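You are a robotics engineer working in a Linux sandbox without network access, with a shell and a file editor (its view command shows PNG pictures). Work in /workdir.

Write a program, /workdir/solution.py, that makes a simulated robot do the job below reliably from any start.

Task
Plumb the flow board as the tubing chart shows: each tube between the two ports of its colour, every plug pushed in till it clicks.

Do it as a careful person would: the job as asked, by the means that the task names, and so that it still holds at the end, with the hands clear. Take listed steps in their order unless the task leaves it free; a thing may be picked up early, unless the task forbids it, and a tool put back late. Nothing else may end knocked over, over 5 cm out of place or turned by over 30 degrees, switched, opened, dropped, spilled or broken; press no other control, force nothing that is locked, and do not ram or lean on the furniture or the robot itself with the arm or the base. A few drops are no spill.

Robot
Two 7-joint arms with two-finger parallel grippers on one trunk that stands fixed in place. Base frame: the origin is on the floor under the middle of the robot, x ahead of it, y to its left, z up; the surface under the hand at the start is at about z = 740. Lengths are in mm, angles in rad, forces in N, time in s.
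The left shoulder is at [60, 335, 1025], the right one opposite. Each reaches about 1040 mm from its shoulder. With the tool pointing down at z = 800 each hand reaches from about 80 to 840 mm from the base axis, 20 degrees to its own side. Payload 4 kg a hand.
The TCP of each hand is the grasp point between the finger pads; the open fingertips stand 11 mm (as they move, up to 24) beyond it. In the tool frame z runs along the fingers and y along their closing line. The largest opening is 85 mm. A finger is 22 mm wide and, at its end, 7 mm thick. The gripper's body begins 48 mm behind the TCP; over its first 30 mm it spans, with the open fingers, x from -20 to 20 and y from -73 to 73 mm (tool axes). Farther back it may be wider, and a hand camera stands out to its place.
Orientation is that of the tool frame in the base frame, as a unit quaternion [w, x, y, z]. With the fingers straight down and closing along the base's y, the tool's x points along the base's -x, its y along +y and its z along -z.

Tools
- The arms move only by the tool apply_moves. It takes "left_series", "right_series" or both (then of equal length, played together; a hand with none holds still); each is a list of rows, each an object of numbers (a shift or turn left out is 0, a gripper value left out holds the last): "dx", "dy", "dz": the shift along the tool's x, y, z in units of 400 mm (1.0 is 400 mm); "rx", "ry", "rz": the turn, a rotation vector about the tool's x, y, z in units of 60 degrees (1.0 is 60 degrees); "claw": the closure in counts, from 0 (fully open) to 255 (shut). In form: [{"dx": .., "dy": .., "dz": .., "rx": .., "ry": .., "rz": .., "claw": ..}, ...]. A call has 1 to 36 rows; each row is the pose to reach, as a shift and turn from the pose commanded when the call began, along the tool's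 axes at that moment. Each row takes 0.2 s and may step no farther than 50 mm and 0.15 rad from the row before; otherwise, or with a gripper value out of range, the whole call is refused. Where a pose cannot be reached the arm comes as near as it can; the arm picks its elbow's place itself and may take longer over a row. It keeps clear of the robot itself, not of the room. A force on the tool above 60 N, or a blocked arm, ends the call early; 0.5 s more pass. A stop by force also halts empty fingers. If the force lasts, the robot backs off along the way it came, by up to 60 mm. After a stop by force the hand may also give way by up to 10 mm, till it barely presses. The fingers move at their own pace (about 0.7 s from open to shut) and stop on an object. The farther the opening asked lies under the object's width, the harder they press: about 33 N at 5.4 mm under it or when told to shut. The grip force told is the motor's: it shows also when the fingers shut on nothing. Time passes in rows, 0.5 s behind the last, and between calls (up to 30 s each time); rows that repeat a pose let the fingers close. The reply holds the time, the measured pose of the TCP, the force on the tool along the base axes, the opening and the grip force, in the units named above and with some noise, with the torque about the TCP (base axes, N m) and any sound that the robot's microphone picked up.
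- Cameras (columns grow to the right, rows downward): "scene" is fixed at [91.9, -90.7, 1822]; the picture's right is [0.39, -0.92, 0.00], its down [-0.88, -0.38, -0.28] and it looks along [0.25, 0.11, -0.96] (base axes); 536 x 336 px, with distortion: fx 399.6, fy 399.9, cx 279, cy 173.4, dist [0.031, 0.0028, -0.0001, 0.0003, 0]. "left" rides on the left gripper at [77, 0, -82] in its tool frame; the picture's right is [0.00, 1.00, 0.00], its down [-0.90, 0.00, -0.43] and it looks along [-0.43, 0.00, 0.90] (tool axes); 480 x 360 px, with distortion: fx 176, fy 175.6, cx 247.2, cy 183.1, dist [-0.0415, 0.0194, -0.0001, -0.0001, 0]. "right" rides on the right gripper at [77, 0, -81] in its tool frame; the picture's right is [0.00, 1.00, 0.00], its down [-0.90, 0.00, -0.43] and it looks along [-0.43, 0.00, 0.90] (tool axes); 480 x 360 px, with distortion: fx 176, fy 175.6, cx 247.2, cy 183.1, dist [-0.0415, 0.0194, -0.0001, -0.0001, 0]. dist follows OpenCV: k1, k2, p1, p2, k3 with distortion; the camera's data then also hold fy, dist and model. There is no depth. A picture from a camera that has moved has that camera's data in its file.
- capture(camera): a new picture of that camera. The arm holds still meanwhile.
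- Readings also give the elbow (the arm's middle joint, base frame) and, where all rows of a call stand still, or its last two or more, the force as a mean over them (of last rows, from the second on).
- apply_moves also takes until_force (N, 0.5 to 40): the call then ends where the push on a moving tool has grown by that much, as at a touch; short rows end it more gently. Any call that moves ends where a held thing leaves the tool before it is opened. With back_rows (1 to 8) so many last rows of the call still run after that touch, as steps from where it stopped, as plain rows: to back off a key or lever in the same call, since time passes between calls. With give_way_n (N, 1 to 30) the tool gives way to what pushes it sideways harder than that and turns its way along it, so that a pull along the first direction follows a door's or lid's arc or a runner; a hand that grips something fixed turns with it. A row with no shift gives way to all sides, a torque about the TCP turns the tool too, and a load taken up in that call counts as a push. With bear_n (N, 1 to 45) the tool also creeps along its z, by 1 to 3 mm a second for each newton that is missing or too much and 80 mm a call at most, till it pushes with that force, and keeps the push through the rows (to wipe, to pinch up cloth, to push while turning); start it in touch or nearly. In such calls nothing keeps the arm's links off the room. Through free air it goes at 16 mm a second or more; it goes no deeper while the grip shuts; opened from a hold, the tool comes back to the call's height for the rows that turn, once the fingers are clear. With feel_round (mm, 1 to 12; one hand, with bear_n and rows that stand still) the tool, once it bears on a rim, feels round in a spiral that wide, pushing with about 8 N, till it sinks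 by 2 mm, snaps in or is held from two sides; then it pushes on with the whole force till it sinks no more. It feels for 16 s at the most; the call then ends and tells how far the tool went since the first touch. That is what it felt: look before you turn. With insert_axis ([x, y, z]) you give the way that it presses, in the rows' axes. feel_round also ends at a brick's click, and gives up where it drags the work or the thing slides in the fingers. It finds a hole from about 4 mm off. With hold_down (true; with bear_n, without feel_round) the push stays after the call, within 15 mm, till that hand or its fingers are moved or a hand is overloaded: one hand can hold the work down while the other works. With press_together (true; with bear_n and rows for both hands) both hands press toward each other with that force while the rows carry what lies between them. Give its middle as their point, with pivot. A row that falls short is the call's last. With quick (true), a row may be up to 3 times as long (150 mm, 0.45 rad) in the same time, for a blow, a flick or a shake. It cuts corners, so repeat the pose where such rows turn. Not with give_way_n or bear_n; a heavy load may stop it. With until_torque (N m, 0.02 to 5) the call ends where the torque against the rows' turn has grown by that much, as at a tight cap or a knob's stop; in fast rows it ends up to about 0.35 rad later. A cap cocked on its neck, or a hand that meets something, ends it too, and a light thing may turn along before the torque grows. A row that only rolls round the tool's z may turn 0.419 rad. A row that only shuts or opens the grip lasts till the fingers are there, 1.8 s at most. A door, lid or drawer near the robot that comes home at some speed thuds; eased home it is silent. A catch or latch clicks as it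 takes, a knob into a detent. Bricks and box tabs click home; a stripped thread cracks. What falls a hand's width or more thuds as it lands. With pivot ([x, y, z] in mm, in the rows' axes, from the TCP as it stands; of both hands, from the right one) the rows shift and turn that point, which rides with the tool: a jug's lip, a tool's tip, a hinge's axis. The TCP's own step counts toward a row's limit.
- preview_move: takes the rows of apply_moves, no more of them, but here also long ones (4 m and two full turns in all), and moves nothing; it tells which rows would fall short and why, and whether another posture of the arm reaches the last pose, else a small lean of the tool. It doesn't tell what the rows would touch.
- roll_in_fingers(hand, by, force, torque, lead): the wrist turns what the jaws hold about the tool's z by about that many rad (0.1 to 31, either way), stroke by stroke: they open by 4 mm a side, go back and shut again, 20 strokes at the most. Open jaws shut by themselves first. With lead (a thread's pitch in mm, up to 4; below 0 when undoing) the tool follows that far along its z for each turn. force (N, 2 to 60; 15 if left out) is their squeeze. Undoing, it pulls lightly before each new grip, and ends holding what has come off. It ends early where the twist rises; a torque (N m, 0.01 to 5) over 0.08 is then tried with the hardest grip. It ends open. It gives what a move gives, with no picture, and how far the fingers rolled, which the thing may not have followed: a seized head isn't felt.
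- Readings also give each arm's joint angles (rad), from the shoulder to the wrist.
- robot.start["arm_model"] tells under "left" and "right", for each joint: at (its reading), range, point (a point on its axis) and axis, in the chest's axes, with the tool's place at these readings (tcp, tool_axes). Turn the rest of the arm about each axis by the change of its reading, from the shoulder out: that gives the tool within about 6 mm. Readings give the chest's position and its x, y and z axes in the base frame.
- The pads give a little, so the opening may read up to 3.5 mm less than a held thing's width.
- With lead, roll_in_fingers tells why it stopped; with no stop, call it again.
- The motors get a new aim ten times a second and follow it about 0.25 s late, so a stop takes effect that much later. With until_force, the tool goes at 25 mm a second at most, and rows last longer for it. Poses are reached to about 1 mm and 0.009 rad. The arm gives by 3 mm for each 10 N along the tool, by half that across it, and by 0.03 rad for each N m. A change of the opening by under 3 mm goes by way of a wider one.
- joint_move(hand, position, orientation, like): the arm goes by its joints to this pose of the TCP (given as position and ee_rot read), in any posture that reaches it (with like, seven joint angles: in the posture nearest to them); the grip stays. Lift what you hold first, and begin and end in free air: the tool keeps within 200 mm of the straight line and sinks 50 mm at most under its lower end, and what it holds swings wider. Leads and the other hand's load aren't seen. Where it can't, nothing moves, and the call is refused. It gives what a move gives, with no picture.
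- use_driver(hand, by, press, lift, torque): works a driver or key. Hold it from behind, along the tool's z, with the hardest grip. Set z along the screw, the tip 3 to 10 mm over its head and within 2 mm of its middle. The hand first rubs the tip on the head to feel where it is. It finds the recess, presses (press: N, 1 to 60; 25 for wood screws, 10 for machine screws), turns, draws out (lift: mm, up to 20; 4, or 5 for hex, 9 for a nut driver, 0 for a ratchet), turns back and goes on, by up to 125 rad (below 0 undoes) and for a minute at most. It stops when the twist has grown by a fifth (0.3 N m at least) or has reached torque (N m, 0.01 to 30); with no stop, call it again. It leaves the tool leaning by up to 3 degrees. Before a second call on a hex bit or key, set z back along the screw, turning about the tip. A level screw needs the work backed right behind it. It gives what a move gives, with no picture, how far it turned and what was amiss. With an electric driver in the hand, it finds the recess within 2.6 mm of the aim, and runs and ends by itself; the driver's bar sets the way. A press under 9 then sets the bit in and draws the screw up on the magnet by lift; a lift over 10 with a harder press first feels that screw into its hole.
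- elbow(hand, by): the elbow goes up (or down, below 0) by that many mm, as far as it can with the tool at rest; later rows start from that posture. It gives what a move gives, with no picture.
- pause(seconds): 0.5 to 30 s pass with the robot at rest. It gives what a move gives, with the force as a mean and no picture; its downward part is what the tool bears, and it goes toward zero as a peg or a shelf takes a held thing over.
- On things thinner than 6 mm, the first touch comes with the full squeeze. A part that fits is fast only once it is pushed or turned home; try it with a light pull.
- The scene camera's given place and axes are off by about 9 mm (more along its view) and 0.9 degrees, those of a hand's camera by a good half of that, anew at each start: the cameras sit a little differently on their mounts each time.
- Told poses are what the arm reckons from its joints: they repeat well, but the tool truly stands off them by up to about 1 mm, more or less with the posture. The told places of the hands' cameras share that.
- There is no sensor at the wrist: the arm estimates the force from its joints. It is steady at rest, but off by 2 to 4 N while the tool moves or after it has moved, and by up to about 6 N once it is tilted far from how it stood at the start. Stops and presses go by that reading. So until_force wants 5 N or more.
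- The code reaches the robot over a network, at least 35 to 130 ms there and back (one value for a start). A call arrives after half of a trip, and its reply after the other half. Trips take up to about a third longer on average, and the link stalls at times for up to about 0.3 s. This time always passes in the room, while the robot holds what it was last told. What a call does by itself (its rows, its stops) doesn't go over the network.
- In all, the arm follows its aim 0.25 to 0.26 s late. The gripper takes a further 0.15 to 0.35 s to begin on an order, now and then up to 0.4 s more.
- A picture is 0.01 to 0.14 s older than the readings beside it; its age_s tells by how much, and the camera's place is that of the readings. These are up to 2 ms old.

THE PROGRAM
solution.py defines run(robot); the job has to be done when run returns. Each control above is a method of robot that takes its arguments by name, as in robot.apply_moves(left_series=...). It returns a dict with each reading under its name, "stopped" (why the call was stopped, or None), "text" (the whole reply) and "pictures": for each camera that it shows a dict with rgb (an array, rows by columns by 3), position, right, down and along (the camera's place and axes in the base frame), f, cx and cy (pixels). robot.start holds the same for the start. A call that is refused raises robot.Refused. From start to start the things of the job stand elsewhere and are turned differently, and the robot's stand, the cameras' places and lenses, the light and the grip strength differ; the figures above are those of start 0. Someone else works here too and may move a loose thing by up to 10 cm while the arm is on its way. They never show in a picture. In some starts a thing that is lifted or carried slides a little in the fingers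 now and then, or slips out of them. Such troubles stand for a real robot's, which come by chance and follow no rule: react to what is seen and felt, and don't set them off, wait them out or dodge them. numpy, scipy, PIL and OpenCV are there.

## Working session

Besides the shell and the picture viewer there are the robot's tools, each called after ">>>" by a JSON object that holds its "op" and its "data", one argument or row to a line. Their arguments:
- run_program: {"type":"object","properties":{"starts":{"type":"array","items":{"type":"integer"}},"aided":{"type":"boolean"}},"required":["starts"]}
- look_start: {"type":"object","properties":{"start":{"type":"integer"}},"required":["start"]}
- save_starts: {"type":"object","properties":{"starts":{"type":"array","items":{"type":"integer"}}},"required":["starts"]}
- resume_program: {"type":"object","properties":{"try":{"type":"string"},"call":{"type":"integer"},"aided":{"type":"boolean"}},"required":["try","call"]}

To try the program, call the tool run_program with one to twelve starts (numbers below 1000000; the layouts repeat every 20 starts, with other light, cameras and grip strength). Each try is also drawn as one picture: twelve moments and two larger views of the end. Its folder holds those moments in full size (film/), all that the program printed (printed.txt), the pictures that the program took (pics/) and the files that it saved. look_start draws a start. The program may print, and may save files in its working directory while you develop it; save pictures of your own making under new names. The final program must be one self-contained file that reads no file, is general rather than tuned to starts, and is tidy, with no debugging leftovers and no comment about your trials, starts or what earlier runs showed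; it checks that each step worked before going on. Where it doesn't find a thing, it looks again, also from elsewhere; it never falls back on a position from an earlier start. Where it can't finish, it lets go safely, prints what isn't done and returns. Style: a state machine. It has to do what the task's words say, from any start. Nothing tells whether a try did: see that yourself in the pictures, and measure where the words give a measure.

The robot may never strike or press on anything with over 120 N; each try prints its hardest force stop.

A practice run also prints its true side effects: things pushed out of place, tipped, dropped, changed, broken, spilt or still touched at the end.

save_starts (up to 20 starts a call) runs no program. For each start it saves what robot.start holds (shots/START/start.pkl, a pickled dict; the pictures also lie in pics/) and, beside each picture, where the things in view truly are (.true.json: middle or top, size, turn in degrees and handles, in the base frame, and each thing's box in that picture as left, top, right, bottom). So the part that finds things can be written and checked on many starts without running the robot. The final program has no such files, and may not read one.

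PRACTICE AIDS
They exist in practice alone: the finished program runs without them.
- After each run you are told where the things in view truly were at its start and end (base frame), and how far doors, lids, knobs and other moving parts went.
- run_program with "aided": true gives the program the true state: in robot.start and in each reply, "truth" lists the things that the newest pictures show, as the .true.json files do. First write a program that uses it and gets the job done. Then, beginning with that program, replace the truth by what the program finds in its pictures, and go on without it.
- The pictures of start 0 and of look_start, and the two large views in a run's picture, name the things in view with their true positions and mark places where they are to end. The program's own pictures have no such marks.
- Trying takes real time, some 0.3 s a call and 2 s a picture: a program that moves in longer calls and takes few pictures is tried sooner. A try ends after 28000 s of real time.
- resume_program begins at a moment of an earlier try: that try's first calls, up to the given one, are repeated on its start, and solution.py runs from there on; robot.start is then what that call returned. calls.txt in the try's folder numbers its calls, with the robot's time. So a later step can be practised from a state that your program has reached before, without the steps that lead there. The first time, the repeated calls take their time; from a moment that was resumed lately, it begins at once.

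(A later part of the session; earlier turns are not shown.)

```bash
cd /workdir && sed -n 1,480p solution.py
```

```text
"""Plumb the flow board as its tubing chart shows.

The program finds the board, calibrates both hand cameras on its ports and reads the chart.
For each tube, one hand lifts a plug so that the other plug hangs tip down, where the second
hand takes it. If the first hand's hold doesn't suit for pushing, the hands change roles and
it takes its plug anew in the same way. Then both plugs are pushed into their ports till they
click. At the end the cameras check every port. Lengths are in mm, angles in degrees.
"""
import contextlib
import itertools
import re
from collections import Counter
from dataclasses import dataclass
from enum import Enum, auto

import cv2
import numpy as np
from scipy.ndimage import maximum_filter
from scipy.optimize import least_squares
from scipy.spatial.transform import Rotation

# ---------------------------------------------------------------- the things of the job

TABLE_Z = 740.0
COLOURS = ("red", "yellow", "green", "blue", "black")

# Board frame: u to the right along the long side, v away from the robot, z up from the table.
PLATE_HALF = (175.0, 98.0)
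PLATE_TOP = 17.0
PORT_TOP = 45.0
PORTS = {
    "pump": (-140, 30), "injector 1": (-77, -33), "injector 2": (-77, 13),
    "injector 3": (-31, 13), "injector 4": (-31, -33), "column in": (20, 60),
    "column out": (145, 60), "cell in": (85, -15), "cell out": (130, -15), "waste": (40, -68),
}
RINGED_PORTS = [name for name in PORTS if not name.startswith("column")]
RING_RADIUS, HOLE_RADIUS = 9.0, 3.0
# Middle, half size, corner radius, height, colour on the board, colour on the chart.
BLOCKS = [
    ((-140, 45), (22.5, 42.5), 0, 45, (55, 115, 120), (95, 155, 145)),
    ((-54, -10), (50, 50), 50, 45, (75, 75, 85), (150, 150, 150)),
    ((82, 60), (48, 7), 0, 39, (125, 85, 170), (130, 130, 130)),
    ((20, 60), (15, 15), 0, 45, (225, 195, 150), (170, 140, 95)),
    ((145, 60), (15, 15), 0, 45, (225, 195, 150), (170, 140, 95)),
    ((108, -22), (41, 25), 0, 45, (95, 98, 112), (140, 140, 145)),
    ((40, -68), (18, 18), 0, 45, (230, 125, 45), (195, 125, 65)),
]
PLATE_RGB, PAPER_RGB = (165, 162, 162), (190, 182, 165)

# The chart is a leaning sheet with an enlarged drawing of the board.
CHART_HALF_WIDTH, CHART_LENGTH, CHART_DEPTH, CHART_LEAN = 210.0, 300.0, 195.0, 62.0
CHART_SCALE, CHART_MIDDLE = 1.1, 167.0
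# The colours of the dots on its ports, as shares of the paper's colour.
INKS = {"red": (0.73, 0.25, 0.23), "yellow": (0.92, 0.77, 0.22), "green": (0.31, 0.60, 0.34),
        "blue": (0.24, 0.38, 0.75), "black": (0.23, 0.21, 0.19)}

# Parts of a plug: from and to along its axis (0 is its middle, the tip is ahead), and radius.
NECK, BODY, TIP = (-20.0, -14.0, 3.5), (-14.0, 10.0, 7.0), (10.0, 20.0, 2.5)
TUBE_RADIUS = 1.6
LOOP_REACH = 135.0  # a seated tube stays this near to the point between the necks of its plugs
LOOP_LEAN = 45.0  # and the hands leave it leaning toward the robot by about this much

UP = np.array([0.0, 0.0, 1.0])
AHEAD = np.array([1.0, 0.0, 0.0])
LEFT = np.array([0.0, 1.0, 0.0])
FINGERS_DOWN = np.diag([1.0, -1.0, -1.0])


# ---------------------------------------------------------------- geometry

def unit(vectors):
    return vectors / (np.linalg.norm(vectors, axis=-1, keepdims=True) + 1e-12)


def level(heading):
    """The level unit vector with this heading."""
    angle = np.radians(heading)
    return np.stack([np.cos(angle), np.sin(angle), 0 * angle], axis=-1)


def heading_of(vector):
    return np.degrees(np.arctan2(vector[1], vector[0]))


def wrapped(angle):
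    return (angle + 180) % 360 - 180


def turn(axis, angle):
    return Rotation.from_rotvec(np.radians(angle) * axis).as_matrix()


def tool_axes(heading, roll=0.0, lean=0.0):
    """Fingers down, the camera on the side of `heading`; the wrist leans to that side and rolls across."""
    return turn(UP, heading) @ turn(AHEAD, roll) @ turn(LEFT, lean) @ FINGERS_DOWN


def lattice(*ranges):
    return np.stack(np.meshgrid(*ranges, indexing="ij"), axis=-1).reshape(-1, len(ranges))


def climb(score, start, spread, rounds=10, count=300):
    """Maximise a vectorised score near `start` by the cross-entropy method."""
    random = np.random.default_rng(0)
    best = middle = np.array(start, float)
    spread = np.array(spread, float)
    for _ in range(rounds):
        tries = np.vstack([best, middle + spread * random.standard_normal((count, len(best)))])
        scores = score(tries)
        elite = tries[np.argsort(-scores)[:count // 12]]
        best, middle = elite[0], elite.mean(axis=0)
        spread = 0.3 * spread + 0.7 * elite.std(axis=0)
    return best, scores.max()


class Frame:
    """The place of a thing that stands on the table."""

    def __init__(self, x, y, z, yaw):
        self.origin = np.array([x, y, z], float)
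        self.yaw = yaw
        self.axes = turn(UP, yaw)

    def to_base(self, points):
        return self.origin + np.asarray(points, float) @ self.axes.T

    def to_local(self, points):
        return (points - self.origin) @ self.axes


@dataclass
class Plug:
    middle: np.ndarray
    axis: np.ndarray
    score: float = 0.0

    @property
    def tip(self):
        return self.middle + TIP[1] * self.axis

    def distance(self, place):
        return np.linalg.norm(self.middle - place)

    def above(self, table_z):
        """The plug, raised and levelled as far as it would otherwise sink into the table."""
        gap = max(self.middle[2] - BODY[2] - table_z, 0)
        slope = np.clip(self.axis[2], -gap / BODY[1], -gap / BODY[0])
        middle = np.append(self.middle[:2], table_z + BODY[2] + gap)
        return Plug(middle, unit(np.append(self.axis[:2], slope)), self.score)


def port_place(board, name):
    return board.to_base([*PORTS[name], PORT_TOP])


def seated_plug(board, name):
    return Plug(port_place(board, name) + BODY[1] * UP, -UP)


def outline_gap(points, middle, half, radius=0.0):
    """Distance of points from a rounded rectangle, negative inside."""
    over = np.abs(points[..., :2] - middle) - half + radius
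    return np.linalg.norm(np.maximum(over, 0), axis=-1) + np.minimum(over.max(axis=-1), 0) - radius


def board_height(local, margin=0.0, plugged=()):
    """Height of the board, with plugs in these ports, over the table at points of its own frame."""
    height = PLATE_TOP * (outline_gap(local, (0, 0), PLATE_HALF) < margin)
    for middle, half, radius, top, _, _ in BLOCKS:
        height = np.maximum(height, top * (outline_gap(local, middle, half, radius) < margin))
    for name in plugged:
        on_plug = outline_gap(local, PORTS[name], BODY[2], BODY[2]) < margin
        height = np.maximum(height, (PORT_TOP + BODY[1] - NECK[0]) * on_plug)
    return height


def chart_height(local, margin):
    """Height of the chart over the table at points of its frame, whose origin is at its foot."""
    lean = np.radians(CHART_LEAN)
    rise = np.clip((local[..., 1] + margin) * np.tan(lean), 0, CHART_LENGTH * np.sin(lean) + margin)
    half = (CHART_HALF_WIDTH, CHART_DEPTH / 2)
    return rise * (outline_gap(local, (0, CHART_DEPTH / 2), half) < margin)


def on_chart(uv):
    """Where points of the board are drawn, in the chart's frame."""
    lean = np.radians(CHART_LEAN)
    rise = CHART_MIDDLE + CHART_SCALE * uv[..., 1]
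    return np.stack([CHART_SCALE * uv[..., 0], rise * np.cos(lean), rise * np.sin(lean)], axis=-1)


def finger_end(width):
    """How far the fingertips stand beyond the TCP at this opening."""
    return np.interp(width, (0, 14, 35, 60, 85), (24.2, 24.0, 23.0, 18.8, 11.0))


def finger_boxes(width):
    """Boxes around both fingers and their links, as (low, high) for tool x, y and z."""
    end, half = finger_end(width), width / 2
    boxes = [((-11, 11), (half - 0.5, half + 10), (end - 38, end)),
             ((-14, 14), (half + 2, half + 26), (end - 56, end - 36)),
             ((-14, 14), (half + 8, min(half + 44, 73)), (end - 64, end - 44)),
             ((-20, 20), (0, 73), (-80, -46))]
    return boxes + [(x, (-y[1], -y[0]), z) for x, y, z in boxes]


def hand_points(width):
    """Points all over the hand, its camera and its wrist, in the tool frame."""
    bulk = [((-50, 45), (-45, 45), (-360, -80)), ((45, 98), (-25, 25), (-125, -78)),
            ((45, 85), (-50, 50), (-200, -140))]
    return np.vstack([lattice(*(np.linspace(*span, 5) for span in box))
                      for box in finger_boxes(width) + bulk])


# ---------------------------------------------------------------- pictures

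GAMMA = 1.6
BURNT = (232, 246)  # pixel values at which a camera gets to the end of its range


def ramp(values, low, high):
    return np.clip((values - low) / (high - low), 0, 1)


def likeness(rgb, colour, ground):
    """How much pixels look like a tube colour or like a plug's tan tip, from 0 to 1.

    Black is what is darker than the ground, which is given as a brightness.
    """
    hue, saturation, value = np.moveaxis(cv2.cvtColor(rgb, cv2.COLOR_RGB2HSV), -1, 0)
    if colour == "black":
        return ramp(np.log((ground + 8) / (value + 8)), 0.2, 0.7) * ramp(saturation, 0.55, 0.35)
    if colour == "yellow":  # glare makes yellow paler, but also turns it away from tan
        saturation = saturation + 0.3 * ramp(hue, 42, 50)
    if colour in ("red", "blue"):  # too much light makes them paler, and turns blue into cyan
        burnt = ramp(value, *BURNT)
        hue, saturation = hue + 22 * burnt * (colour == "blue"), saturation * (1 + 0.5 * burnt)
    middle, width, pale, full = {
        "red": (0, 14, 0.3, 0.55), "yellow": (51, 11, 0.42, 0.62), "green": (125, 27, 0.2, 0.42),
        "blue": (222, 20, 0.28, 0.52), "tan": (34, 16, 0.12, 0.3)}[colour]
    away = np.abs(wrapped(hue - middle))
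    return ramp(away, width + 10, width) * ramp(saturation, pale, full) * ramp(value, 12, 28)


class Camera:
    """The camera of a picture; `mount` is its shift and turn (rad) from its told place."""

    def __init__(self, picture, mount=np.zeros(6)):
        axes = np.column_stack([picture[key] for key in ("right", "down", "along")])
        self.picture = picture
        self.position = picture["position"] + axes @ mount[:3]
        self.axes = axes @ Rotation.from_rotvec(mount[3:]).as_matrix()
        self.focal = picture["f"]

    def project(self, points):
        picture = self.picture
        local = (points - self.position) @ self.axes
        depth = np.maximum(local[..., 2], 1.0)
        x, y = np.clip(local[..., 0] / depth, -3, 3), np.clip(local[..., 1] / depth, -3, 3)
        k1, k2, p1, p2, k3 = picture.get("dist", np.zeros(5))
        r2 = x * x + y * y
        radial = 1 + r2 * (k1 + r2 * (k2 + r2 * k3))
        column = x * radial + 2 * p1 * x * y + p2 * (r2 + 2 * x * x)
        row = y * radial + 2 * p2 * x * y + p1 * (r2 + 2 * y * y)
        return np.stack([column * self.focal + picture["cx"],
                         row * picture.get("fy", self.focal) + picture["cy"]], axis=-1)


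class View(Camera):
    """A picture that is looked up by points in the room. `hand` is (TCP, tool axes, opening)."""

    def __init__(self, picture, mount=np.zeros(6), gains=np.ones(3), hand=None):
        super().__init__(picture, mount)
        self.rgb = (picture["rgb"] * gains).astype(np.float32)
        self.free = np.ones(self.rgb.shape[:2], np.float32)
        if hand is not None:
            self._hide_fingers(*hand)
        self._layers = {}

    def _hide_fingers(self, position, axes, width):
        corners = [self.project(position + lattice(*box) @ axes.T) for box in finger_boxes(width)]
        for pad, *links in (corners[:4], corners[4:]):
            for outline in (pad, np.vstack(links[:2]), links[2]):
                cv2.fillConvexPoly(self.free, cv2.convexHull(np.rint(outline).astype(np.int32)), 0)

    def sample(self, image, points):
        """The image's values at points in the room, 0 outside the picture."""
        return self.read(image, self.project(points))

    @staticmethod
    def read(image, pixels, method=cv2.INTER_LINEAR):
        flat = pixels.reshape(-1, 2).astype(np.float32)
        block = np.resize(flat, (len(flat) // 1024 + 1, 1024, 2))
        values = cv2.remap(image, block, None, method).reshape(-1, *image.shape[2:])
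        return values[:len(flat)].reshape(pixels.shape[:-1] + image.shape[2:])

    def layers(self, colour, distance):
        """Likeness to the colour, likeness to a plug's tip, and visibility, for plugs this far away."""
        width = 2 * BODY[2] * self.focal / max(distance, 100)
        size = 7 + 6 * int(width / 4)
        if (colour, size) not in self._layers:
            smooth = cv2.GaussianBlur(self.rgb, (0, 0), 0.6)
            ground = cv2.morphologyEx(smooth.max(axis=2), cv2.MORPH_CLOSE,
                                      cv2.getStructuringElement(cv2.MORPH_ELLIPSE, (size, size)))
            maps = [likeness(smooth, name, ground) * self.free for name in (colour, "tan")]
            self._layers[colour, size] = np.dstack(maps + [self.free]).astype(np.float32)
        return self._layers[colour, size]

    def shows(self, colour, points):
        """The layers' values at points in the room."""
        distance = np.linalg.norm(points.reshape(-1, 3)[::20] - self.position, axis=1).min()
        return self.sample(self.layers(colour, distance), points)


# ---------------------------------------------------------------- board and chart

def shades(rgb):
    """Brightness and two colour contrasts, on a log scale."""
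    mix = np.array([[0.33, 1.2, 0.5], [0.33, -1.2, 0.5], [0.33, 0.0, -1.0]], np.float32)
    return np.log(np.asarray(rgb, np.float32) + 15) @ mix


def pattern(chart):
    """Points on the board, or on its drawing, with their shades."""
    uv = lattice(np.arange(-168.0, 169, 12), np.arange(-92.0, 93, 11))
    uv = uv[np.linalg.norm(uv[:, None] - np.array(list(PORTS.values())), axis=2).min(axis=1) > 10]
    rgb = np.tile(PAPER_RGB if chart else PLATE_RGB, (len(uv), 1))
    for middle, half, radius, _, real, drawn in BLOCKS:
        rgb[outline_gap(uv, middle, half, radius) < 0] = drawn if chart else real
    if chart:
        return on_chart(uv), shades(rgb)
    height = board_height(uv)
    unshaded = height == board_height(uv, margin=8)
    return np.column_stack([uv, height])[unshaded], shades(rgb)[unshaded]


def find_pattern(views, chart, guesses, leeway=(10, 10, 6, 4)):
    """The frame, near one of the guesses (x, y, yaw), in which the pattern fits the views best."""
    points, wanted = pattern(chart)
    images = [np.dstack([shades(cv2.GaussianBlur(v.rgb, (0, 0), 1.5)), v.free]) for v in views]

    def score(places, stride=1):
        local, model = points[::stride], wanted[::stride]
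        world = (places[:, None, :3] + local[:, :1] * level(places[:, 3:])
                 + local[:, 1:2] * level(places[:, 3:] + 90) + local[:, 2:] * UP)
        total, weight = 0.0, 0.0
        for view, image in zip(views, images):
            seen = view.sample(image, world)
            free = seen[..., 3:] > 0.99
            count = free.sum(axis=1, keepdims=True) + 1e-6
            a, b = ((x - (x * free).sum(axis=1, keepdims=True) / count) * free
                    for x in (seen[..., :3], model))
            norm = np.sqrt((a * a).sum(axis=(1, 2)) * (b * b).sum(axis=(1, 2))) + 1e-6
            share = (count.ravel() / len(local)) ** 2
            total, weight = total + share * (a * b).sum(axis=(1, 2)) / norm, weight + share
        return total / np.maximum(weight, 0.7)

    places = np.insert(np.asarray(guesses, float), 2, TABLE_Z, axis=1)
    rough = np.concatenate([score(part, 3) for part in np.array_split(places, len(places) // 1500 + 1)])
    fits = [climb(score, place, leeway, 8, 100) for place in places[np.argsort(-rough)[:4]]]
    best, quality = max(fits, key=lambda fit: fit[1])
    return Frame(*best), quality


def peak(scores):
    """Row and column of an array's maximum, to a fraction of a cell; None on its rim."""
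    row, column = np.unravel_index(scores.argmax(), scores.shape)
    if not (0 < row < scores.shape[0] - 1 and 0 < column < scores.shape[1] - 1):
        return None
    lines = (scores[row - 1:row + 2, column], scores[row, column - 1:column + 2])
    return np.array([row, column]) + [(a - c) / (2 * (a - 2 * b + c) - 1e-9) for a, b, c in lines]


def find_rings(view, board, reach=6.0, cell=0.4):
    """The places at which the view shows whole port rings."""
    steps = cell * np.arange(-round((11.6 + reach) / cell), round((11.6 + reach) / cell) + 1)
    patch = lattice(steps, steps, [0.0]).reshape(len(steps), len(steps), 3)
    rim = round(reach / cell)
    radius = np.linalg.norm(patch, axis=2)[rim:-rim, rim:-rim]
    # The more a picture is overexposed, the more the hole stands out and the less the ring does.
    rings = [cv2.GaussianBlur(np.float32((radius < RING_RADIUS) - depth * (radius < HOLE_RADIUS)), (0, 0), 2)
             for depth in (0.6, 1.7, 4.5)]
    found = {}
    for name in RINGED_PORTS:
        middle = port_place(board, name)
        if view.sample(view.free, middle + patch[rim:-rim, rim:-rim]).min() < 1:
            continue
        grey = view.sample(view.rgb, middle + patch).mean(axis=2)
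        scores = max((cv2.matchTemplate(grey, ring, cv2.TM_CCOEFF_NORMED) for ring in rings), key=np.max)
        best = peak(scores)
        if best is not None and scores.max() > 0.8:
            found[name] = middle + np.append((best - rim) * cell, 0)
    return found


def aligned(board, rings):
    """The board's frame, shifted and turned to where these rings are seen."""
    def frame(x):
        return Frame(*(board.origin + (x[0], x[1], 0)), board.yaw + x[2])

    def misses(x):
        return np.append([port_place(frame(x), name) - place for name, place in rings.items()], 0.3 * x[2])

    return frame(least_squares(misses, np.zeros(3)).x)


def calibrate(sightings, board):
    """Fit the board's frame and a camera's mount to (view, rings) pairs; also the error in px."""
    def misses(x):
        frame, parts = Frame(*x[:4]), []
        for (view, rings), wobble in zip(sightings, x[10:].reshape(-1, 6)):
            places, seen = np.array([port_place(frame, name) for name in rings]), np.array([*rings.values()])
            parts.append(Camera(view.picture, x[4:10] + wobble).project(places) - view.project(seen))
        return np.concatenate(parts).ravel()

    leeway = np.array([1e3, 1e3, 3, 1e3] + [10] * 3 + [0.015] * 3
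                      + ([0.3] * 3 + [0.0007] * 3) * len(sightings))
    start = np.zeros(len(leeway))
    start[:4] = *board.origin[:2], TABLE_Z, board.yaw
    fit = start
    for loss in ("linear", "soft_l1"):
        fit = least_squares(lambda x: np.append(misses(x) / 0.15, (x - start) / leeway), fit,
                            loss=loss, f_scale=2.0, x_scale="jac").x
    return Frame(*fit[:4]), fit[4:10], np.median(np.abs(misses(fit)))


def plate_colour(view, board):
    """The colour in which the view shows the board's grey plate."""
    points, _ = pattern(chart=False)
    places = board.to_base(points[points[:, 2] == PLATE_TOP])
    return np.median(view.sample(view.rgb, places)[view.sample(view.free, places) == 1], axis=0)


def read_chart(view, chart):
    """The two ports of each colour, or None where the view doesn't show that beyond doubt."""
    spot = lattice([-3.0, 0, 3], [-3.0, 0, 3])
    paper = view.sample(view.rgb, chart.to_base(pattern(chart=True)[0]))
    white = np.percentile(paper, 70, axis=0) + 1
    routes = {colour: [] for colour in COLOURS}
    for name, uv in PORTS.items():
        places = chart.to_base(on_chart(uv + spot))
        dot = np.median(view.sample(view.rgb, places), axis=0) / white
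        (best, colour), (second, _) = sorted((np.linalg.norm(dot - INKS[ink]), ink) for ink in INKS)[:2]
        if best > 0.7 * second or view.sample(view.free, places).min() < 1:
            return None
        routes[colour].append(name)
    return routes if all(len(names) == 2 for names in routes.values()) else None


# ---------------------------------------------------------------- plugs

def outline_points(camera, middles, axes, marks):
    """Points on the outlines of plugs as a camera sees them.

    A mark is (along the axis, sideways, bulge of an end face, shift along the axis's image).
    """
    ray = unit(middles - camera.position)
    side = unit(np.cross(axes, ray))
    forward = np.cross(ray, side)
    along, sideways, bulge, shift = (marks[:, k, None] for k in range(4))
    centres = middles[:, None] + along * axes[:, None]
    slant = ((centres - camera.position) * axes[:, None]).sum(axis=2, keepdims=True)
    rim = np.cross(axes, side)[:, None] * np.sign(slant)
    return centres + sideways * side[:, None] + bulge * rim + shift * forward[:, None]


# How far the middle and the axis of a plug may be from a guess.
LYING, FREE = (2, 2, 0.2, 0.15, 0.15, 0.004), (2.5, 2.5, 2.5, 0.12, 0.12, 0.12)
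SHIFTED = (5, 5, 2, 0.008, 0.008, 0.008)
PLUG_ZONES = {
    "body": np.vstack([lattice([-11, -5, 1, 7], [-5, 0, 5], [0], [0]),
                       lattice([BODY[0]], [-3, 3], [-6], [2]), lattice([BODY[1]], [-4.5, 4.5], [5], [-2])]),
    "left": lattice([-11, -5, 1, 7], [-9.5], [0], [0]),
    "right": lattice([-11, -5, 1, 7], [9.5], [0], [0]),
    "front": lattice([BODY[1]], [-6, 6], [4], [3]),
    "back": lattice([BODY[0]], [-6.5, 6.5], [-3], [-3.5]),
    "neck": lattice([-16, -19, -24], [0], [0], [0]),
    "tip": lattice([15, 18], [0], [0], [0]),
}
```

```bash
cd /workdir && sed -n 480,885p solution.py
```

```text
def plug_scores(view, colour, middles, axes):
    """How well plugs at these places explain the view: 1 at best, near 0 for nothing there."""
    marks = np.vstack(list(PLUG_ZONES.values()))
    seen = view.shows(colour, outline_points(view, middles, axes, marks))
    ends = np.cumsum([len(zone) for zone in PLUG_ZONES.values()])[:-1]
    body, left, right, front, back, neck, tip = (z.mean(axis=1) for z in np.split(seen, ends, axis=1))
    around = np.array([z[:, 0] + 0.4 * (1 - z[:, 2]) for z in (left, right, front, back)])
    ground = 0.6 * around.mean(axis=0) + 0.4 * around.max(axis=0)
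    right_way = neck[:, 0] - tip[:, 0]
    ends_match = 0.15 * (np.minimum(right_way, 5 * right_way + 0.5) + tip[:, 1] * (1 - tip[:, 0]) * body[:, 0])
    return 0.7 * (body[:, 0] - ground) + ends_match


def edge_marks():
    """Marks on a plug's outline, and the same marks 1 mm farther out."""
    sides = [(s, BODY[2]) for s in np.arange(-12.0, 9, 2)] + [(s, TIP[2]) for s in (14, 15.5, 17, 18)]
    sides += [(s, NECK[2]) for s in (-18.5, -17)] + [(s, TUBE_RADIUS) for s in (-23, -25)]
    marks = [((s, sign * r, 0, 0), (0, sign, 0, 0)) for s, r in sides for sign in (-1, 1)]
    for s, radius, offsets in ((BODY[0], BODY[2], (5.2,)), (BODY[1], BODY[2], (4, 5.2)),
                               (TIP[1], TIP[2] - 0.5, (0.6,))):
        for offset, sign in itertools.product(offsets, (-1, 1)):
            bulge = np.sign(s) * np.sqrt(radius ** 2 - offset ** 2)
            marks.append(((s, sign * offset, bulge, 0), (0, 0, 0, np.sign(s))))
    inner, outward = np.array(marks).transpose(1, 0, 2)
    return inner, inner + outward


def find_edges(view, plug, reach):
    """Pixels on the edges next to a plug's outline, their normals and their weights."""
    inner, outer = (view.project(outline_points(view, plug.middle[None], plug.axis[None], marks)[0])
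                    for marks in edge_marks())
    normals = unit(outer - inner)
    steps = np.arange(-4, 4.01, 0.125)
    lines = inner[:, None] + steps[:, None] * normals[:, None]
    light = np.abs(view.read(view.rgb ** GAMMA, lines, cv2.INTER_CUBIC))
    grain = 3.0 * (light.mean(axis=(1, 2))[:, None] + 1) ** 0.7
    light += 1.2 * (light - light.mean(axis=2, keepdims=True))  # colour counts more than shade
    slope = np.linalg.norm(light[:, 12:] - light[:, :-12], axis=2) / grain
    steps = steps[6:-6]
    crests = slope * (slope == maximum_filter(slope, size=(1, 7)))
    best = (crests * np.exp(-0.5 * (steps / reach) ** 2)).argmax(axis=1)
    weights = ramp(slope[np.arange(len(best)), best], 0.3, 2.0) * (np.abs(steps[best]) < steps[-1])
    weights *= view.read(view.free, lines).min(axis=1)
    return inner + steps[best, None] * normals, normals, weights


def sharpen_plug(views, plug, leeway):
    """Fit a plug's outline to the edges in the views; its score is the share of edges that fit."""
    marks, _ = edge_marks()
    start = fit = np.append(plug.middle, plug.axis)

    def misses(x):
        outlines = (v.project(outline_points(v, x[None, :3], unit(x[None, 3:]), marks)[0]) for v in views)
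        return np.concatenate([((outline - pixels) * normals).sum(axis=1)
                               for outline, (pixels, normals, _) in zip(outlines, edges)])

    for reach in (2.0, 1.3, 1.0):
        edges = [find_edges(view, Plug(fit[:3], unit(fit[3:])), reach) for view in views]
        weights = np.concatenate([edge[2] for edge in edges])
        fit = least_squares(lambda x: np.append(misses(x) * weights, 0.2 * (x - start) / leeway),
                            fit, loss="cauchy", f_scale=0.4 * reach).x
    fitting = (np.abs(misses(fit)) < 0.8) & (weights > 0.2)
    # Where the picture is burnt out, the pale tip has no edges.
    excused = [(marks[:, 0] > TIP[0]) & (view.read(view.rgb, edge[0]).min(axis=1) > BURNT[0])
               for view, edge in zip(views, edges)]
    return Plug(fit[:3], unit(fit[3:]), np.mean(fitting | np.concatenate(excused)))


def fit_plug(views, colour, guess, leeway, usual_axis=None):
    """The plug near a guess that fits the views' colours and edges best.

    `leeway` tells how far its middle and its axis may be from the guess. As glare can hide
    the colour of one side, the edges are also tried all round with the `usual_axis`.
    """
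    def score(x):
        size = np.linalg.norm(x[:, 3:], axis=1)
        scores = [plug_scores(view, colour, x[:, :3], unit(x[:, 3:])) for view in views]
        return np.mean(scores, axis=0) - 0.1 * (size - 1) ** 2

    best, by_colour = climb(score, np.append(guess.middle, guess.axis), leeway)
    starts = [Plug(best[:3], unit(best[3:])), Plug(best[:3], guess.axis), guess]
    if usual_axis is not None:
        starts += [Plug(best[:3] + shift, usual_axis) for shift in lattice([-3, 0, 3], [-3, 0, 3], [0])]
    plug = max((sharpen_plug(views, start, leeway) for start in starts), key=lambda plug: plug.score)
    by_colour = min(by_colour, score(np.append(plug.middle, plug.axis)[None])[0] + 0.2)
    return Plug(plug.middle, plug.axis, np.sqrt(max(by_colour, 0)) * plug.score ** 2)


def distinct(plugs):
    """The plugs, best first, without those that lie on a better one."""
    kept = []
    for plug in sorted(plugs, key=lambda plug: -plug.score):
        if all(np.linalg.norm(plug.middle - better.middle) > 17 for better in kept):
            kept.append(plug)
    return kept


def search_plugs(views, colour, places, axes, leeway, count):
    """The best few plugs that lie apart, starting from all pairs of these places and axes."""
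    shown = np.min([view.shows(colour, places)[:, 0] for view in views], axis=0)
    places = places[shown > 0.2]
    if not len(places):
        return []
    scores = np.array([np.mean([plug_scores(view, colour, places, np.tile(axis, (len(places), 1)))
                                for view in views], axis=0) for axis in axes])
    plugs = []
    for _ in range(count):
        if scores.max() < 0.1:
            break
        axis, place = np.unravel_index(scores.argmax(), scores.shape)
        senses = (1, -1) if abs(axes[axis, 2]) < 0.6 else (1,)
        plugs += [fit_plug(views, colour, Plug(places[place], sense * axes[axis]), leeway) for sense in senses]
        scores[:, np.linalg.norm(places - places[place], axis=1) < 20] = 0
    return distinct(plugs)


def find_lying(view, colour, board, chart):
    """Plugs of a colour that seem to lie flat on the table or on the board."""
    local = lattice(np.arange(-620.0, 720, 4), np.arange(-140.0, 420, 4), [0.0])
    local[:, 2] = board_height(local, margin=3) + BODY[2]
    places = board.to_base(local)
    for share in (0.0, 0.15, 0.3, 0.5):
        sight = chart.to_local(places + share * (view.position - places))
        places = places[np.maximum(sight[:, 2], 0) >= chart_height(sight, margin=0)]
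    axes = level(np.arange(0.0, 360, 20))
    return search_plugs([view], colour, places, axes, LYING, count=10)


def find_propped(views, colour, seen):
    """The plug that only seems to lie flat in the first view, or None."""
    ray = unit(seen.middle - views[0].position)
    places = seen.middle + np.outer(np.arange(-70, 50, 2), ray)
    axes = unit(seen.axis + np.outer(np.linspace(-1.2, 1.2, 9), ray))
    return next(iter(search_plugs(views, colour, places, axes, FREE, count=2)), None)


def crowding(view, plug, along):
    """From 0 to 1, how much of the tubes lies where the fingers would come down beside a plug."""
    spots = lattice(along + np.arange(-14.0, 13, 1.5), np.r_[-22:-11:1.5, 11.5:23:1.5], [-3.0])
    places = plug.middle + spots @ turn(UP, heading_of(plug.axis)).T
    return max(np.percentile(view.shows(colour, places)[:, 0], (80, 97)).mean() for colour in COLOURS)


def stirred(before, after, colour):
    """Whether something of this colour has moved between two pictures from one place."""
    change = cv2.blur((after.layers(colour, 170) - before.layers(colour, 170))[..., 0], (2, 5))
    return np.sum(np.abs(change) > 0.45) > 12


def find_hanging(views, colour, near):
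    """The plug that hangs tip down somewhere near a place, or None."""
    places = near + lattice(np.arange(-80.0, 81, 3.5), np.arange(-130.0, 131, 3.5), np.arange(-60.0, 85, 4))
    places = places[np.linalg.norm(places - views[-1].position, axis=1) > 110]
    axes = unit(lattice(*[[-0.9, -0.35, 0, 0.35, 0.9]] * 2, [-1.0]))
    plugs = search_plugs(views, colour, places, axes, FREE, count=4)
    plugs += [fit_plug(views, colour, plug, FREE, -UP) for plug in plugs[:2]]
    return next(iter(distinct(plugs)), None)


def lies_over(view, colour, port):
    """Whether the view shows a tube across the way down into a port; black can't be told from the dark blocks."""
    side = unit(np.cross(port - view.position, UP))
    way = port + lattice(np.arange(-5.0, 6), np.arange(0.0, 11)) @ (side, UP)
    return colour != "black" and view.shows(colour, way)[:, 0].mean() > 0.08


def shows_plug(view, colour, plug):
    """Whether the view shows such a plug within a few mm of its place."""
    places = plug.middle + lattice([-3, 0, 3], [-3, 0, 3], [0])
    return plug_scores(view, colour, places, np.tile(plug.axis, (len(places), 1))).max() > 0.2


# ---------------------------------------------------------------- the robot

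OPEN, WIDE, AJAR, NARROW, SHUT = 85.0, 60.0, 30.0, 23.0, 0.0
PAD_CORNER = np.array([11.0, 0.0, 24.0])
ROW_SHIFT, ROW_TURN, ROWS_PER_CALL = 42.0, 7.5, 22
SWING_ROWS = 5  # a hanging tube's period; moves that are smoothed over it don't set it swinging
SHOULDER = np.array([60.0, 335.0, 1025.0])
UPPER_ARM, FOREARM, WRIST, WRIST_REACH = 420.0, 315.0, 310.0, (290.0, 640.0)
ELBOW_OUT = 65.0  # nearer to the shoulder's axis than this, the elbow starts to wander round it


class Setback(Exception):
    """A step didn't work out."""


def pose(place, heading, lean=0.0, point=(0, 0, 0), roll=0.0):
    """The pose (TCP, heading, roll, lean) that brings a point of the tool frame to `place`."""
    return np.array([*(place - tool_axes(heading, roll, lean) @ point), heading, roll, lean])


def shifted(goal, shift):
    return goal + np.append(shift, (0, 0, 0))


class Hand:
    """One arm's readings, its camera's calibration and what it holds."""

    def __init__(self, name, side):
        self.name, self.side = name, side
        self.heading = 0.0
        self.mount, self.gains = np.zeros(6), np.ones(3)
        self.board = None  # the board's frame as this arm reckons it
        self.plug = None  # the held plug, in the tool frame
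        self.ready = False  # whether that plug is held so that it can be pushed in

    def read(self, reply):
        if f"{self.name}_position" not in reply:
            return
        self.position = np.array(reply[f"{self.name}_position"])
        self.axes = Rotation.from_quat(np.roll(reply[f"{self.name}_ee_rot"], -1)).as_matrix()
        self.width, self.joints = reply[f"{self.name}_width"], reply[f"{self.name}_joint angles"]
        heading, self.roll, self.lean = Rotation.from_matrix(self.axes @ FINGERS_DOWN).as_euler("ZXY", True)
        self.heading += wrapped(heading - self.heading)
        self.ready = self.ready and self.on_plug
        if not (self.on_plug or self.on_tube):
            self.plug = None

    @property
    def pose(self):
        return pose(self.position, self.heading, self.lean, roll=self.roll)

    @property
    def on_plug(self):
        return -3.5 < self.width - 2 * BODY[2] < 1.5

    @property
    def on_tube(self):
        return 1 < self.width <= 2 * BODY[2] - 3.5

    @property
    def flipped(self):
        """Whether the wrist is bent backward."""
        return self.joints[5] < 0

    @property
    def twisted(self):
        """Whether the elbow has swung far round or the wrist has flipped."""
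        return abs(self.joints[2]) > 1.5 or self.flipped

    @property
    def tip(self):
        return self.position + self.axes @ self.plug.tip

    @property
    def slant(self):
        """The lean at which the held plug points straight down."""
        return np.degrees(np.arctan2(self.plug.axis[0], self.plug.axis[2]))

    def hold(self, plug):
        """Note that the hand has this plug; the pads centre it and turn it into their plane."""
        flat = np.array([1, 0, 1])
        self.plug = Plug((plug.middle - self.position) @ self.axes * flat, unit(plug.axis @ self.axes * flat))
        pads_end = (PAD_CORNER - self.plug.middle) @ self.plug.axis
        self.ready = self.on_plug and 5 < self.slant < 55 and 2 < pads_end < BODY[1]

    def wrist(self, goal):
        """Where the wrist is in a pose, from the shoulder."""
        return goal[:3] - WRIST * tool_axes(*goal[3:])[:, 2] - SHOULDER * (1, self.side, 1)

    def eased(self, goal):
        """A pose, shifted so that the wrist is neither too near the shoulder nor too far from it."""
        wrist = self.wrist(goal)
        out = np.linalg.norm(wrist[:2])
        near, far = np.sqrt(np.maximum(np.square(WRIST_REACH) - wrist[2] ** 2, 0))
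        near = max(near, ELBOW_OUT + np.sqrt(max(FOREARM ** 2 - (UPPER_ARM - wrist[2]) ** 2, 0)))
        return shifted(goal, (np.clip(out, near, far) - out) * level(heading_of(wrist)))

    def row(self, goal, width):
        """The row of apply_moves that leads from here to a pose."""
        shift = (goal[:3] - self.position) @ self.axes / 400
        twist = Rotation.from_matrix(self.axes.T @ tool_axes(*goal[3:])).as_rotvec(degrees=True) / 60
        row = dict(zip(("dx", "dy", "dz", "rx", "ry", "rz"), map(float, (*shift, *twist))))
        return row if width is None else {**row, "claw": claw(width)}


def claw(width):
    return round(255 * max(1 - width / OPEN, 0))


class Rig:
    """The robot's controls, in poses of the base frame."""

    def __init__(self, robot):
        self.robot = robot
        self.hands = (Hand("left", 1), Hand("right", -1))
        self.heard = Counter()
        for hand in self.hands:
            hand.read(robot.start)

    def other(self, hand):
        return self.hands[hand is self.hands[0]]

    def call(self, control, **arguments):
        try:
            reply = getattr(self.robot, control)(**arguments)
        except self.robot.Refused as refusal:
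            raise Setback(f"{control} was refused: {refusal}") from refusal
        self.heard.update(re.findall(r"\w+", str(reply.get("heard"))))
        for hand in self.hands:
            hand.read(reply)
        return reply

    def capture(self, camera):
        return self.call("capture", camera=camera)["pictures"][camera]

    def look(self, hand):
        return View(self.capture(hand.name), hand.mount, hand.gains, (hand.position, hand.axes, hand.width))

    def move(self, *legs, widths=None, step=ROW_SHIFT, hold=0, touching=False, **options):
        """Go through the legs, each {hand: pose}; unless `touching`, the hands have to arrive. Was the way free?"""
        rows = [{hand: hand.pose for leg in legs for hand in leg}]
        holders = {hand: hand.width for hand in rows[0] if hand.plug}
        for leg in legs:
            start = rows[-1]
            ways = {hand: leg.get(hand, start[hand]) - start[hand] for hand in start}
            count = 1 + int(max(max(np.linalg.norm(way[:3]) / step, np.linalg.norm(way[3:]) / ROW_TURN)
                                for way in ways.values()))
            rows += [{hand: start[hand] + ways[hand] * (k + 1) / count for hand in start} for k in range(count)]
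        if holders and not touching:
            padded = rows[:1] * (SWING_ROWS - 1) + rows + rows[-1:] * (SWING_ROWS - 1)
            rows = [{hand: np.mean([row[hand] for row in padded[k:k + SWING_ROWS]], axis=0) for hand in rows[0]}
                    for k in range(len(rows) + SWING_ROWS - 1)]
        rows = rows[1:] + rows[-1:] * hold
        for first in range(0, len(rows), ROWS_PER_CALL):
            part = rows[first:first + ROWS_PER_CALL]
            series = {f"{hand.name}_series": [hand.row(row[hand], (widths or {}).get(hand)) for row in part]
                      for hand in part[0]}
            stop = self.call("apply_moves", **series, **options)["stopped"] or ""
            self.check_holds(holders, stop)
            for hand, goal in part[-1].items():
                if not touching and (stop or np.abs(hand.pose - goal).max() > 8):
                    raise Setback(f"the {hand.name} hand didn't arrive: {stop or 'out of reach'}")
            if "force" in stop:
                return False
        return True

    def check_holds(self, widths, stop):
        """See that the hands still hold their plugs. A loose one is let go: squeezed on, it would shoot out."""
        for hand in self.hands:
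            if f"({hand.name} hand): the held thing left" in stop:
                self.grip(hand, AJAR)
            if hand in widths and (not hand.plug or hand.width < widths[hand] - 3):
                raise Setback(f"the plug slipped from the {hand.name} hand")

    def nudge(self, hand, shift, **options):
        """Shift the hand's aim, whether or not the hand can follow."""
        self.move({hand: shifted(hand.pose, shift)}, touching=True, **options)

    def grip(self, hand, width):
        self.call("apply_moves", **{f"{hand.name}_series": [{"claw": claw(width)}]})

    def take(self, hand, plug, by_tube=False):
        self.grip(hand, SHUT)
        if not (hand.on_plug or by_tube and hand.on_tube):
            raise Setback(f"the {hand.name} hand shut to {hand.width} mm, not on a plug")
        hand.hold(plug)

    def reaches(self, hand, *goals):
        """Whether the arm can go through these poses."""
        way = np.vstack([np.linspace(a, b, 5)[1:] for a, b in itertools.pairwise((hand.pose, *goals))])
        series = {f"{hand.name}_series": [hand.row(row, None) for row in way]}
        return "fall short" not in self.call("preview_move", **series)["text"]

    def bend_wrist(self, hand, *bends):
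        """Swing the tool round the wrist through these turns (rad): with the wrist's bend, and across it."""
        along = level(-hand.side * np.degrees(hand.joints[6]) - 90)
        legs = (np.linspace(a, b, 2 + int(np.hypot(*np.subtract(b, a)) / 0.14))[1:]
                for a, b in itertools.pairwise(((0, 0), *bends)))
        turns = np.degrees(np.vstack(list(legs)) @ (along, np.cross(UP, along)))
        rows = [dict(zip(("rx", "ry", "rz"), map(float, twist / 60))) for twist in turns]
        self.call("apply_moves", **{f"{hand.name}_series": rows}, pivot=[0, 0, -WRIST])

    def unflip(self, hand):
        """Bend the wrist right through its straight place, and bring the tool back round the side."""
        aside = np.copysign(0.5, -hand.side * hand.joints[4])
        for bend in (-0.2, 0.4):
            self.bend_wrist(hand, (bend - hand.joints[5], 0))
        self.bend_wrist(hand, (-0.2, aside), (-0.8, aside), (-1.3, 0))

    def straighten(self, hand, goal):
        """Bring the hand to a pose by its joints, so that the elbow is up and the wrist unwound."""
        if hand.flipped:
            self.unflip(hand)
        quaternion = np.roll(Rotation.from_matrix(tool_axes(*goal[3:])).as_quat(), 1)
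        swing, twist = -hand.side * np.radians([heading_of(hand.wrist(goal)), goal[3]])
        self.call("joint_move", hand=hand.name, position=goal[:3].tolist(), orientation=quaternion.tolist(),
                  like=[float(swing), 0.25, 0.0, 1.5, 0.0, 1.4, float(twist - swing)])
        hand.heading = wrapped(hand.heading)


# ---------------------------------------------------------------- the job

PARK_Z, PARK_ASIDE = 1070.0, 290.0
RAISED_Z = 1200.0  # from this height, a tube hangs clear of the board
BENCH_HALF = 590.0
CARRY_STEP, PAIR_STEP = 26.0, 13.0
# Ways to take a lying plug: the camera toward its tip (1) or its tube (-1), the hand's lean,
# the plug's place between the pads, and a bonus. The first way leaves the plug ready.
WAYS = [(1, -48, (-1.5, 0, 25), 0.3), (-1, 0, (-2, 0, 19), 0.06), (-1, 25, (0.5, 0, 22), 0.04),
        (1, 0, (2, 0, 19), 0.02), (-1, -25, (-3, 0, 21), 0.0)]
# Where room is short, the fingers go nearer to the tip, nearer to the neck or on the tube, at a cost.
SHIFTS = {0: 0.0, 9: 0.35, -9: 0.5, -30: 0.6}
```

```bash
cd /workdir && sed -n 1155,1312p solution.py
```

```text
            for view in views.values():
                for plug in find_lying(view, self.colour, self.board, self.chart)[:4]:
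                    hand = self.hands[int(plug.middle[1] < self.board.origin[1])]
                    if plug.score > 0.15:
                        sighted += [(grasp.merit + plug.score, hand, plug.middle)
                                    for grasp in self.grasps(hand, view, [plug])[:1]]
            for _, hand, place in sorted(sighted, key=lambda entry: -entry[0])[:2]:
                yield hand, place

    def look_closely(self, hand, place):
        """Go above the best plug near a place; the grasp on it as two near views show it, or None."""
        rig = self.rig
        rig.move({hand: self.cleared(hand, pose(place + 170 * UP, hand.side * 70), UP)}, widths={hand: WIDE}, hold=1)
        above = rig.look(hand)
        plugs = [plug for plug in find_lying(above, self.colour, hand.board, self.chart)
                 if plug.distance(place) < 150]
        plugs = [plug for plug in plugs[:3] if plug.score > max(0.25, 0.6 * plugs[0].score)]
        for _ in range(2):
            grasp = next((grasp for grasp in self.grasps(hand, above, plugs)
                          if rig.reaches(hand, *self.approach(hand, grasp), grasp.pose(hand))), None)
            if not grasp:
                break
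            high, near = self.approach(hand, grasp)
            rig.move({hand: high}, {hand: near}, hold=1)
            views = [above, rig.look(hand)]
            flat = fit_plug(views, self.colour, grasp.plug, LYING)
            propped = find_propped(views, self.colour, grasp.plug)
            plug = propped if propped and propped.score > flat.score + 0.17 else flat
            plug = plug.above(hand.board.origin[2])
            needed = np.interp(self.setbacks[self.colour, State.PICK_UP], (0, 3), (0.38, 0.28))
            grasp.plug, plugs = plug, [plug] if plug.score >= needed else []
            if plugs and abs(wrapped(grasp.pose(hand)[3] - hand.heading)) < 35 and self.room(grasp.pose(hand)):
                return grasp
            rig.move({hand: high})
        return None

    def pick_up(self):
        rig = self.rig
        for hand, place in self.sighted_plugs():
            if grasp := self.look_closely(hand, place):
                break
            self.missed.append(place)
            self.park(hand)
        else:
            raise Setback("no plug of this tube can be got at")
        plug, goal = grasp.plug, grasp.pose(hand)
        self.missed.append(plug.middle)
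        goal[3] = hand.heading + wrapped(goal[3] - hand.heading)
        rig.move({hand: shifted(goal, 30 * UP)}, widths={hand: NARROW}, hold=3)
        rig.move({hand: goal}, touching=True, until_force=10)
        rig.take(hand, plug, by_tube=grasp.shift < NECK[0])
        high = pose(plug.middle + 340 * UP - 50 * plug.axis, np.clip(hand.heading, -130, 130))
        rig.move({hand: shifted(hand.pose, 60 * UP)}, {hand: hand.eased(high)}, step=CARRY_STEP)
        return self.next_for_tube()

    # -- getting both plugs ready

    def catch_place(self, holder):
        return np.array([np.clip(self.board.origin[0] + 20, 405, 430), holder.side * 50, CATCH_Z])

    def hanging_pose(self, hand):
        """The pose at which the held tube arches toward the other hand, down to the catch place."""
        if hand.slant > 0:
            heading, lean, aside = hand.side * 90, np.clip(hand.slant - 27, 12, 30), 42
        else:
            heading, lean, aside = -hand.side * 90, -25, -52
        drop = np.interp(abs(hand.slant - lean), (0, 27, 65, 90), (235, 264, 283, 295)) - 25 * hand.on_tube
        return pose(self.catch_place(hand) + aside * level(heading) + drop * UP, heading, lean, hand.plug.middle)

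    def wait_till_still(self, hand):
        """A view of the hanging tube at rest."""
        view = self.rig.look(hand)
        for seconds in (0.7, 2.2, 0.7, 4.2, 0.7, 6.2, 0.7, 8.2, 0.7):
            self.rig.call("pause", seconds=seconds)
            before, view = view, self.rig.look(hand)
            if not stirred(before, view, self.colour):
                break
        return view

    def sight_hanging(self, hand, place):
        """The plug that hangs near a place, and the two views that show it."""
        for *headings, above in ((55, 105, 25), (40, 88, 55), (70, 115, 5)):
            first, second = (pose(place + 70 * level(heading) + above * UP, heading, CATCH_SLANT, CATCH_POINT)
                             for heading in hand.side * np.array(headings))
            self.rig.move({hand: shifted(first, hand.side * 70 * LEFT)}, {hand: first}, widths={hand: OPEN}, hold=3)
            views = [self.wait_till_still(hand)]
            self.rig.move({hand: second}, hold=1)
            views.append(self.rig.look(hand))
            if not self.rig.other(hand).plug:
                raise Setback("the tube slipped from the hand that held it up")
            plug = find_hanging(views, self.colour, place)
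            if plug and plug.score > 0.36 and plug.distance(place) < 60:
                return plug, views
            if plug and plug.score > 0.3:
                place = plug.middle
        raise Setback("the hanging plug isn't to be seen")

    def catch(self):
        rig = self.rig
        holder = next(hand for hand in self.hands if hand.plug)
        hand, high = rig.other(holder), self.hanging_pose(holder)
        if holder.twisted and holder.position[2] > CATCH_Z:
            raised = pose(np.append(holder.position[:2], RAISED_Z), np.clip(holder.heading, -90, 90))
            with contextlib.suppress(Setback):
                rig.straighten(holder, holder.eased(raised))
        aside = np.clip(holder.position[1] - high[1], -220, 220)
        detour = [{holder: holder.eased(shifted(high, aside * LEFT))}] if abs(aside) > 60 else []
        rig.move(*detour, {holder: high}, step=CARRY_STEP)
        place = self.catch_place(holder)
        for heading in hand.side * np.array([85, 50, 105]):
            plug, views = self.sight_hanging(hand, place)
            goal = catch_pose(plug, heading)
            outside = shifted(goal, 40 * level(heading))
            rig.move({hand: outside}, {hand: goal}, widths={hand: 45}, step=20, hold=1)
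            views.append(rig.look(hand))
            now = fit_plug(views[2:], self.colour, plug, SHIFTED)
            across = np.linalg.norm(np.cross(now.middle - plug.middle, unit(plug.middle - views[2].position)))
            if now.score > 0.45 and across < 3 and now.distance(plug.middle) < 9:
                break
            rig.move({hand: outside})
            place = plug.middle
        else:
            raise Setback("the hanging plug doesn't stay between the fingers")
        rig.grip(hand, 26)
        rig.take(hand, sharpen_plug(views, plug, FREE))
        self.hang_z = plug.middle[2]
        if not hand.ready:
            raise Setback(f"the plug sits askew in the {hand.name} hand")
        return self.next_for_tube()

    def swap(self):
        """The hand with the better hold goes up, and the other lets its plug hang."""
        rig = self.rig
        giver, keeper = sorted(self.hands, key=lambda hand: (hand.ready, hand.on_plug, -hand.position[2]))
        low = np.append(self.catch_place(keeper)[:2], max(self.hang_z, CATCH_Z) + 60) + giver.side * 55 * LEFT
        lean = np.copysign(35, giver.slant)
        rig.move({keeper: self.hanging_pose(keeper), giver: pose(low, giver.heading, lean, giver.plug.middle)},
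                 step=PAIR_STEP)
        rig.grip(giver, 50)
        away = shifted(giver.pose, -50 * giver.axes[:, 2])
        rig.move({giver: away}, {giver: shifted(away, giver.side * 90 * LEFT)}, step=CARRY_STEP)
        return self.next_for_tube()

    # -- plugging in

    def port_of(self, hand):
        """The port of the tube in work that lies on this hand's side."""
        return sorted(self.routes[self.colour], key=PORTS.get)[self.hands.index(hand)]

    def plug_in(self):
        """The right hand goes first, so that the left one tips the loop away from the free ports."""
        rig = self.rig
        hand = [hand for hand in self.hands if hand.ready][-1]
        name = self.port_of(hand)
        port = port_place(hand.board, name)
        self.come_down(hand, port)
        view = rig.look(hand)
        if not (self.sight_ports(hand, view, port) or self.board_sought):
```

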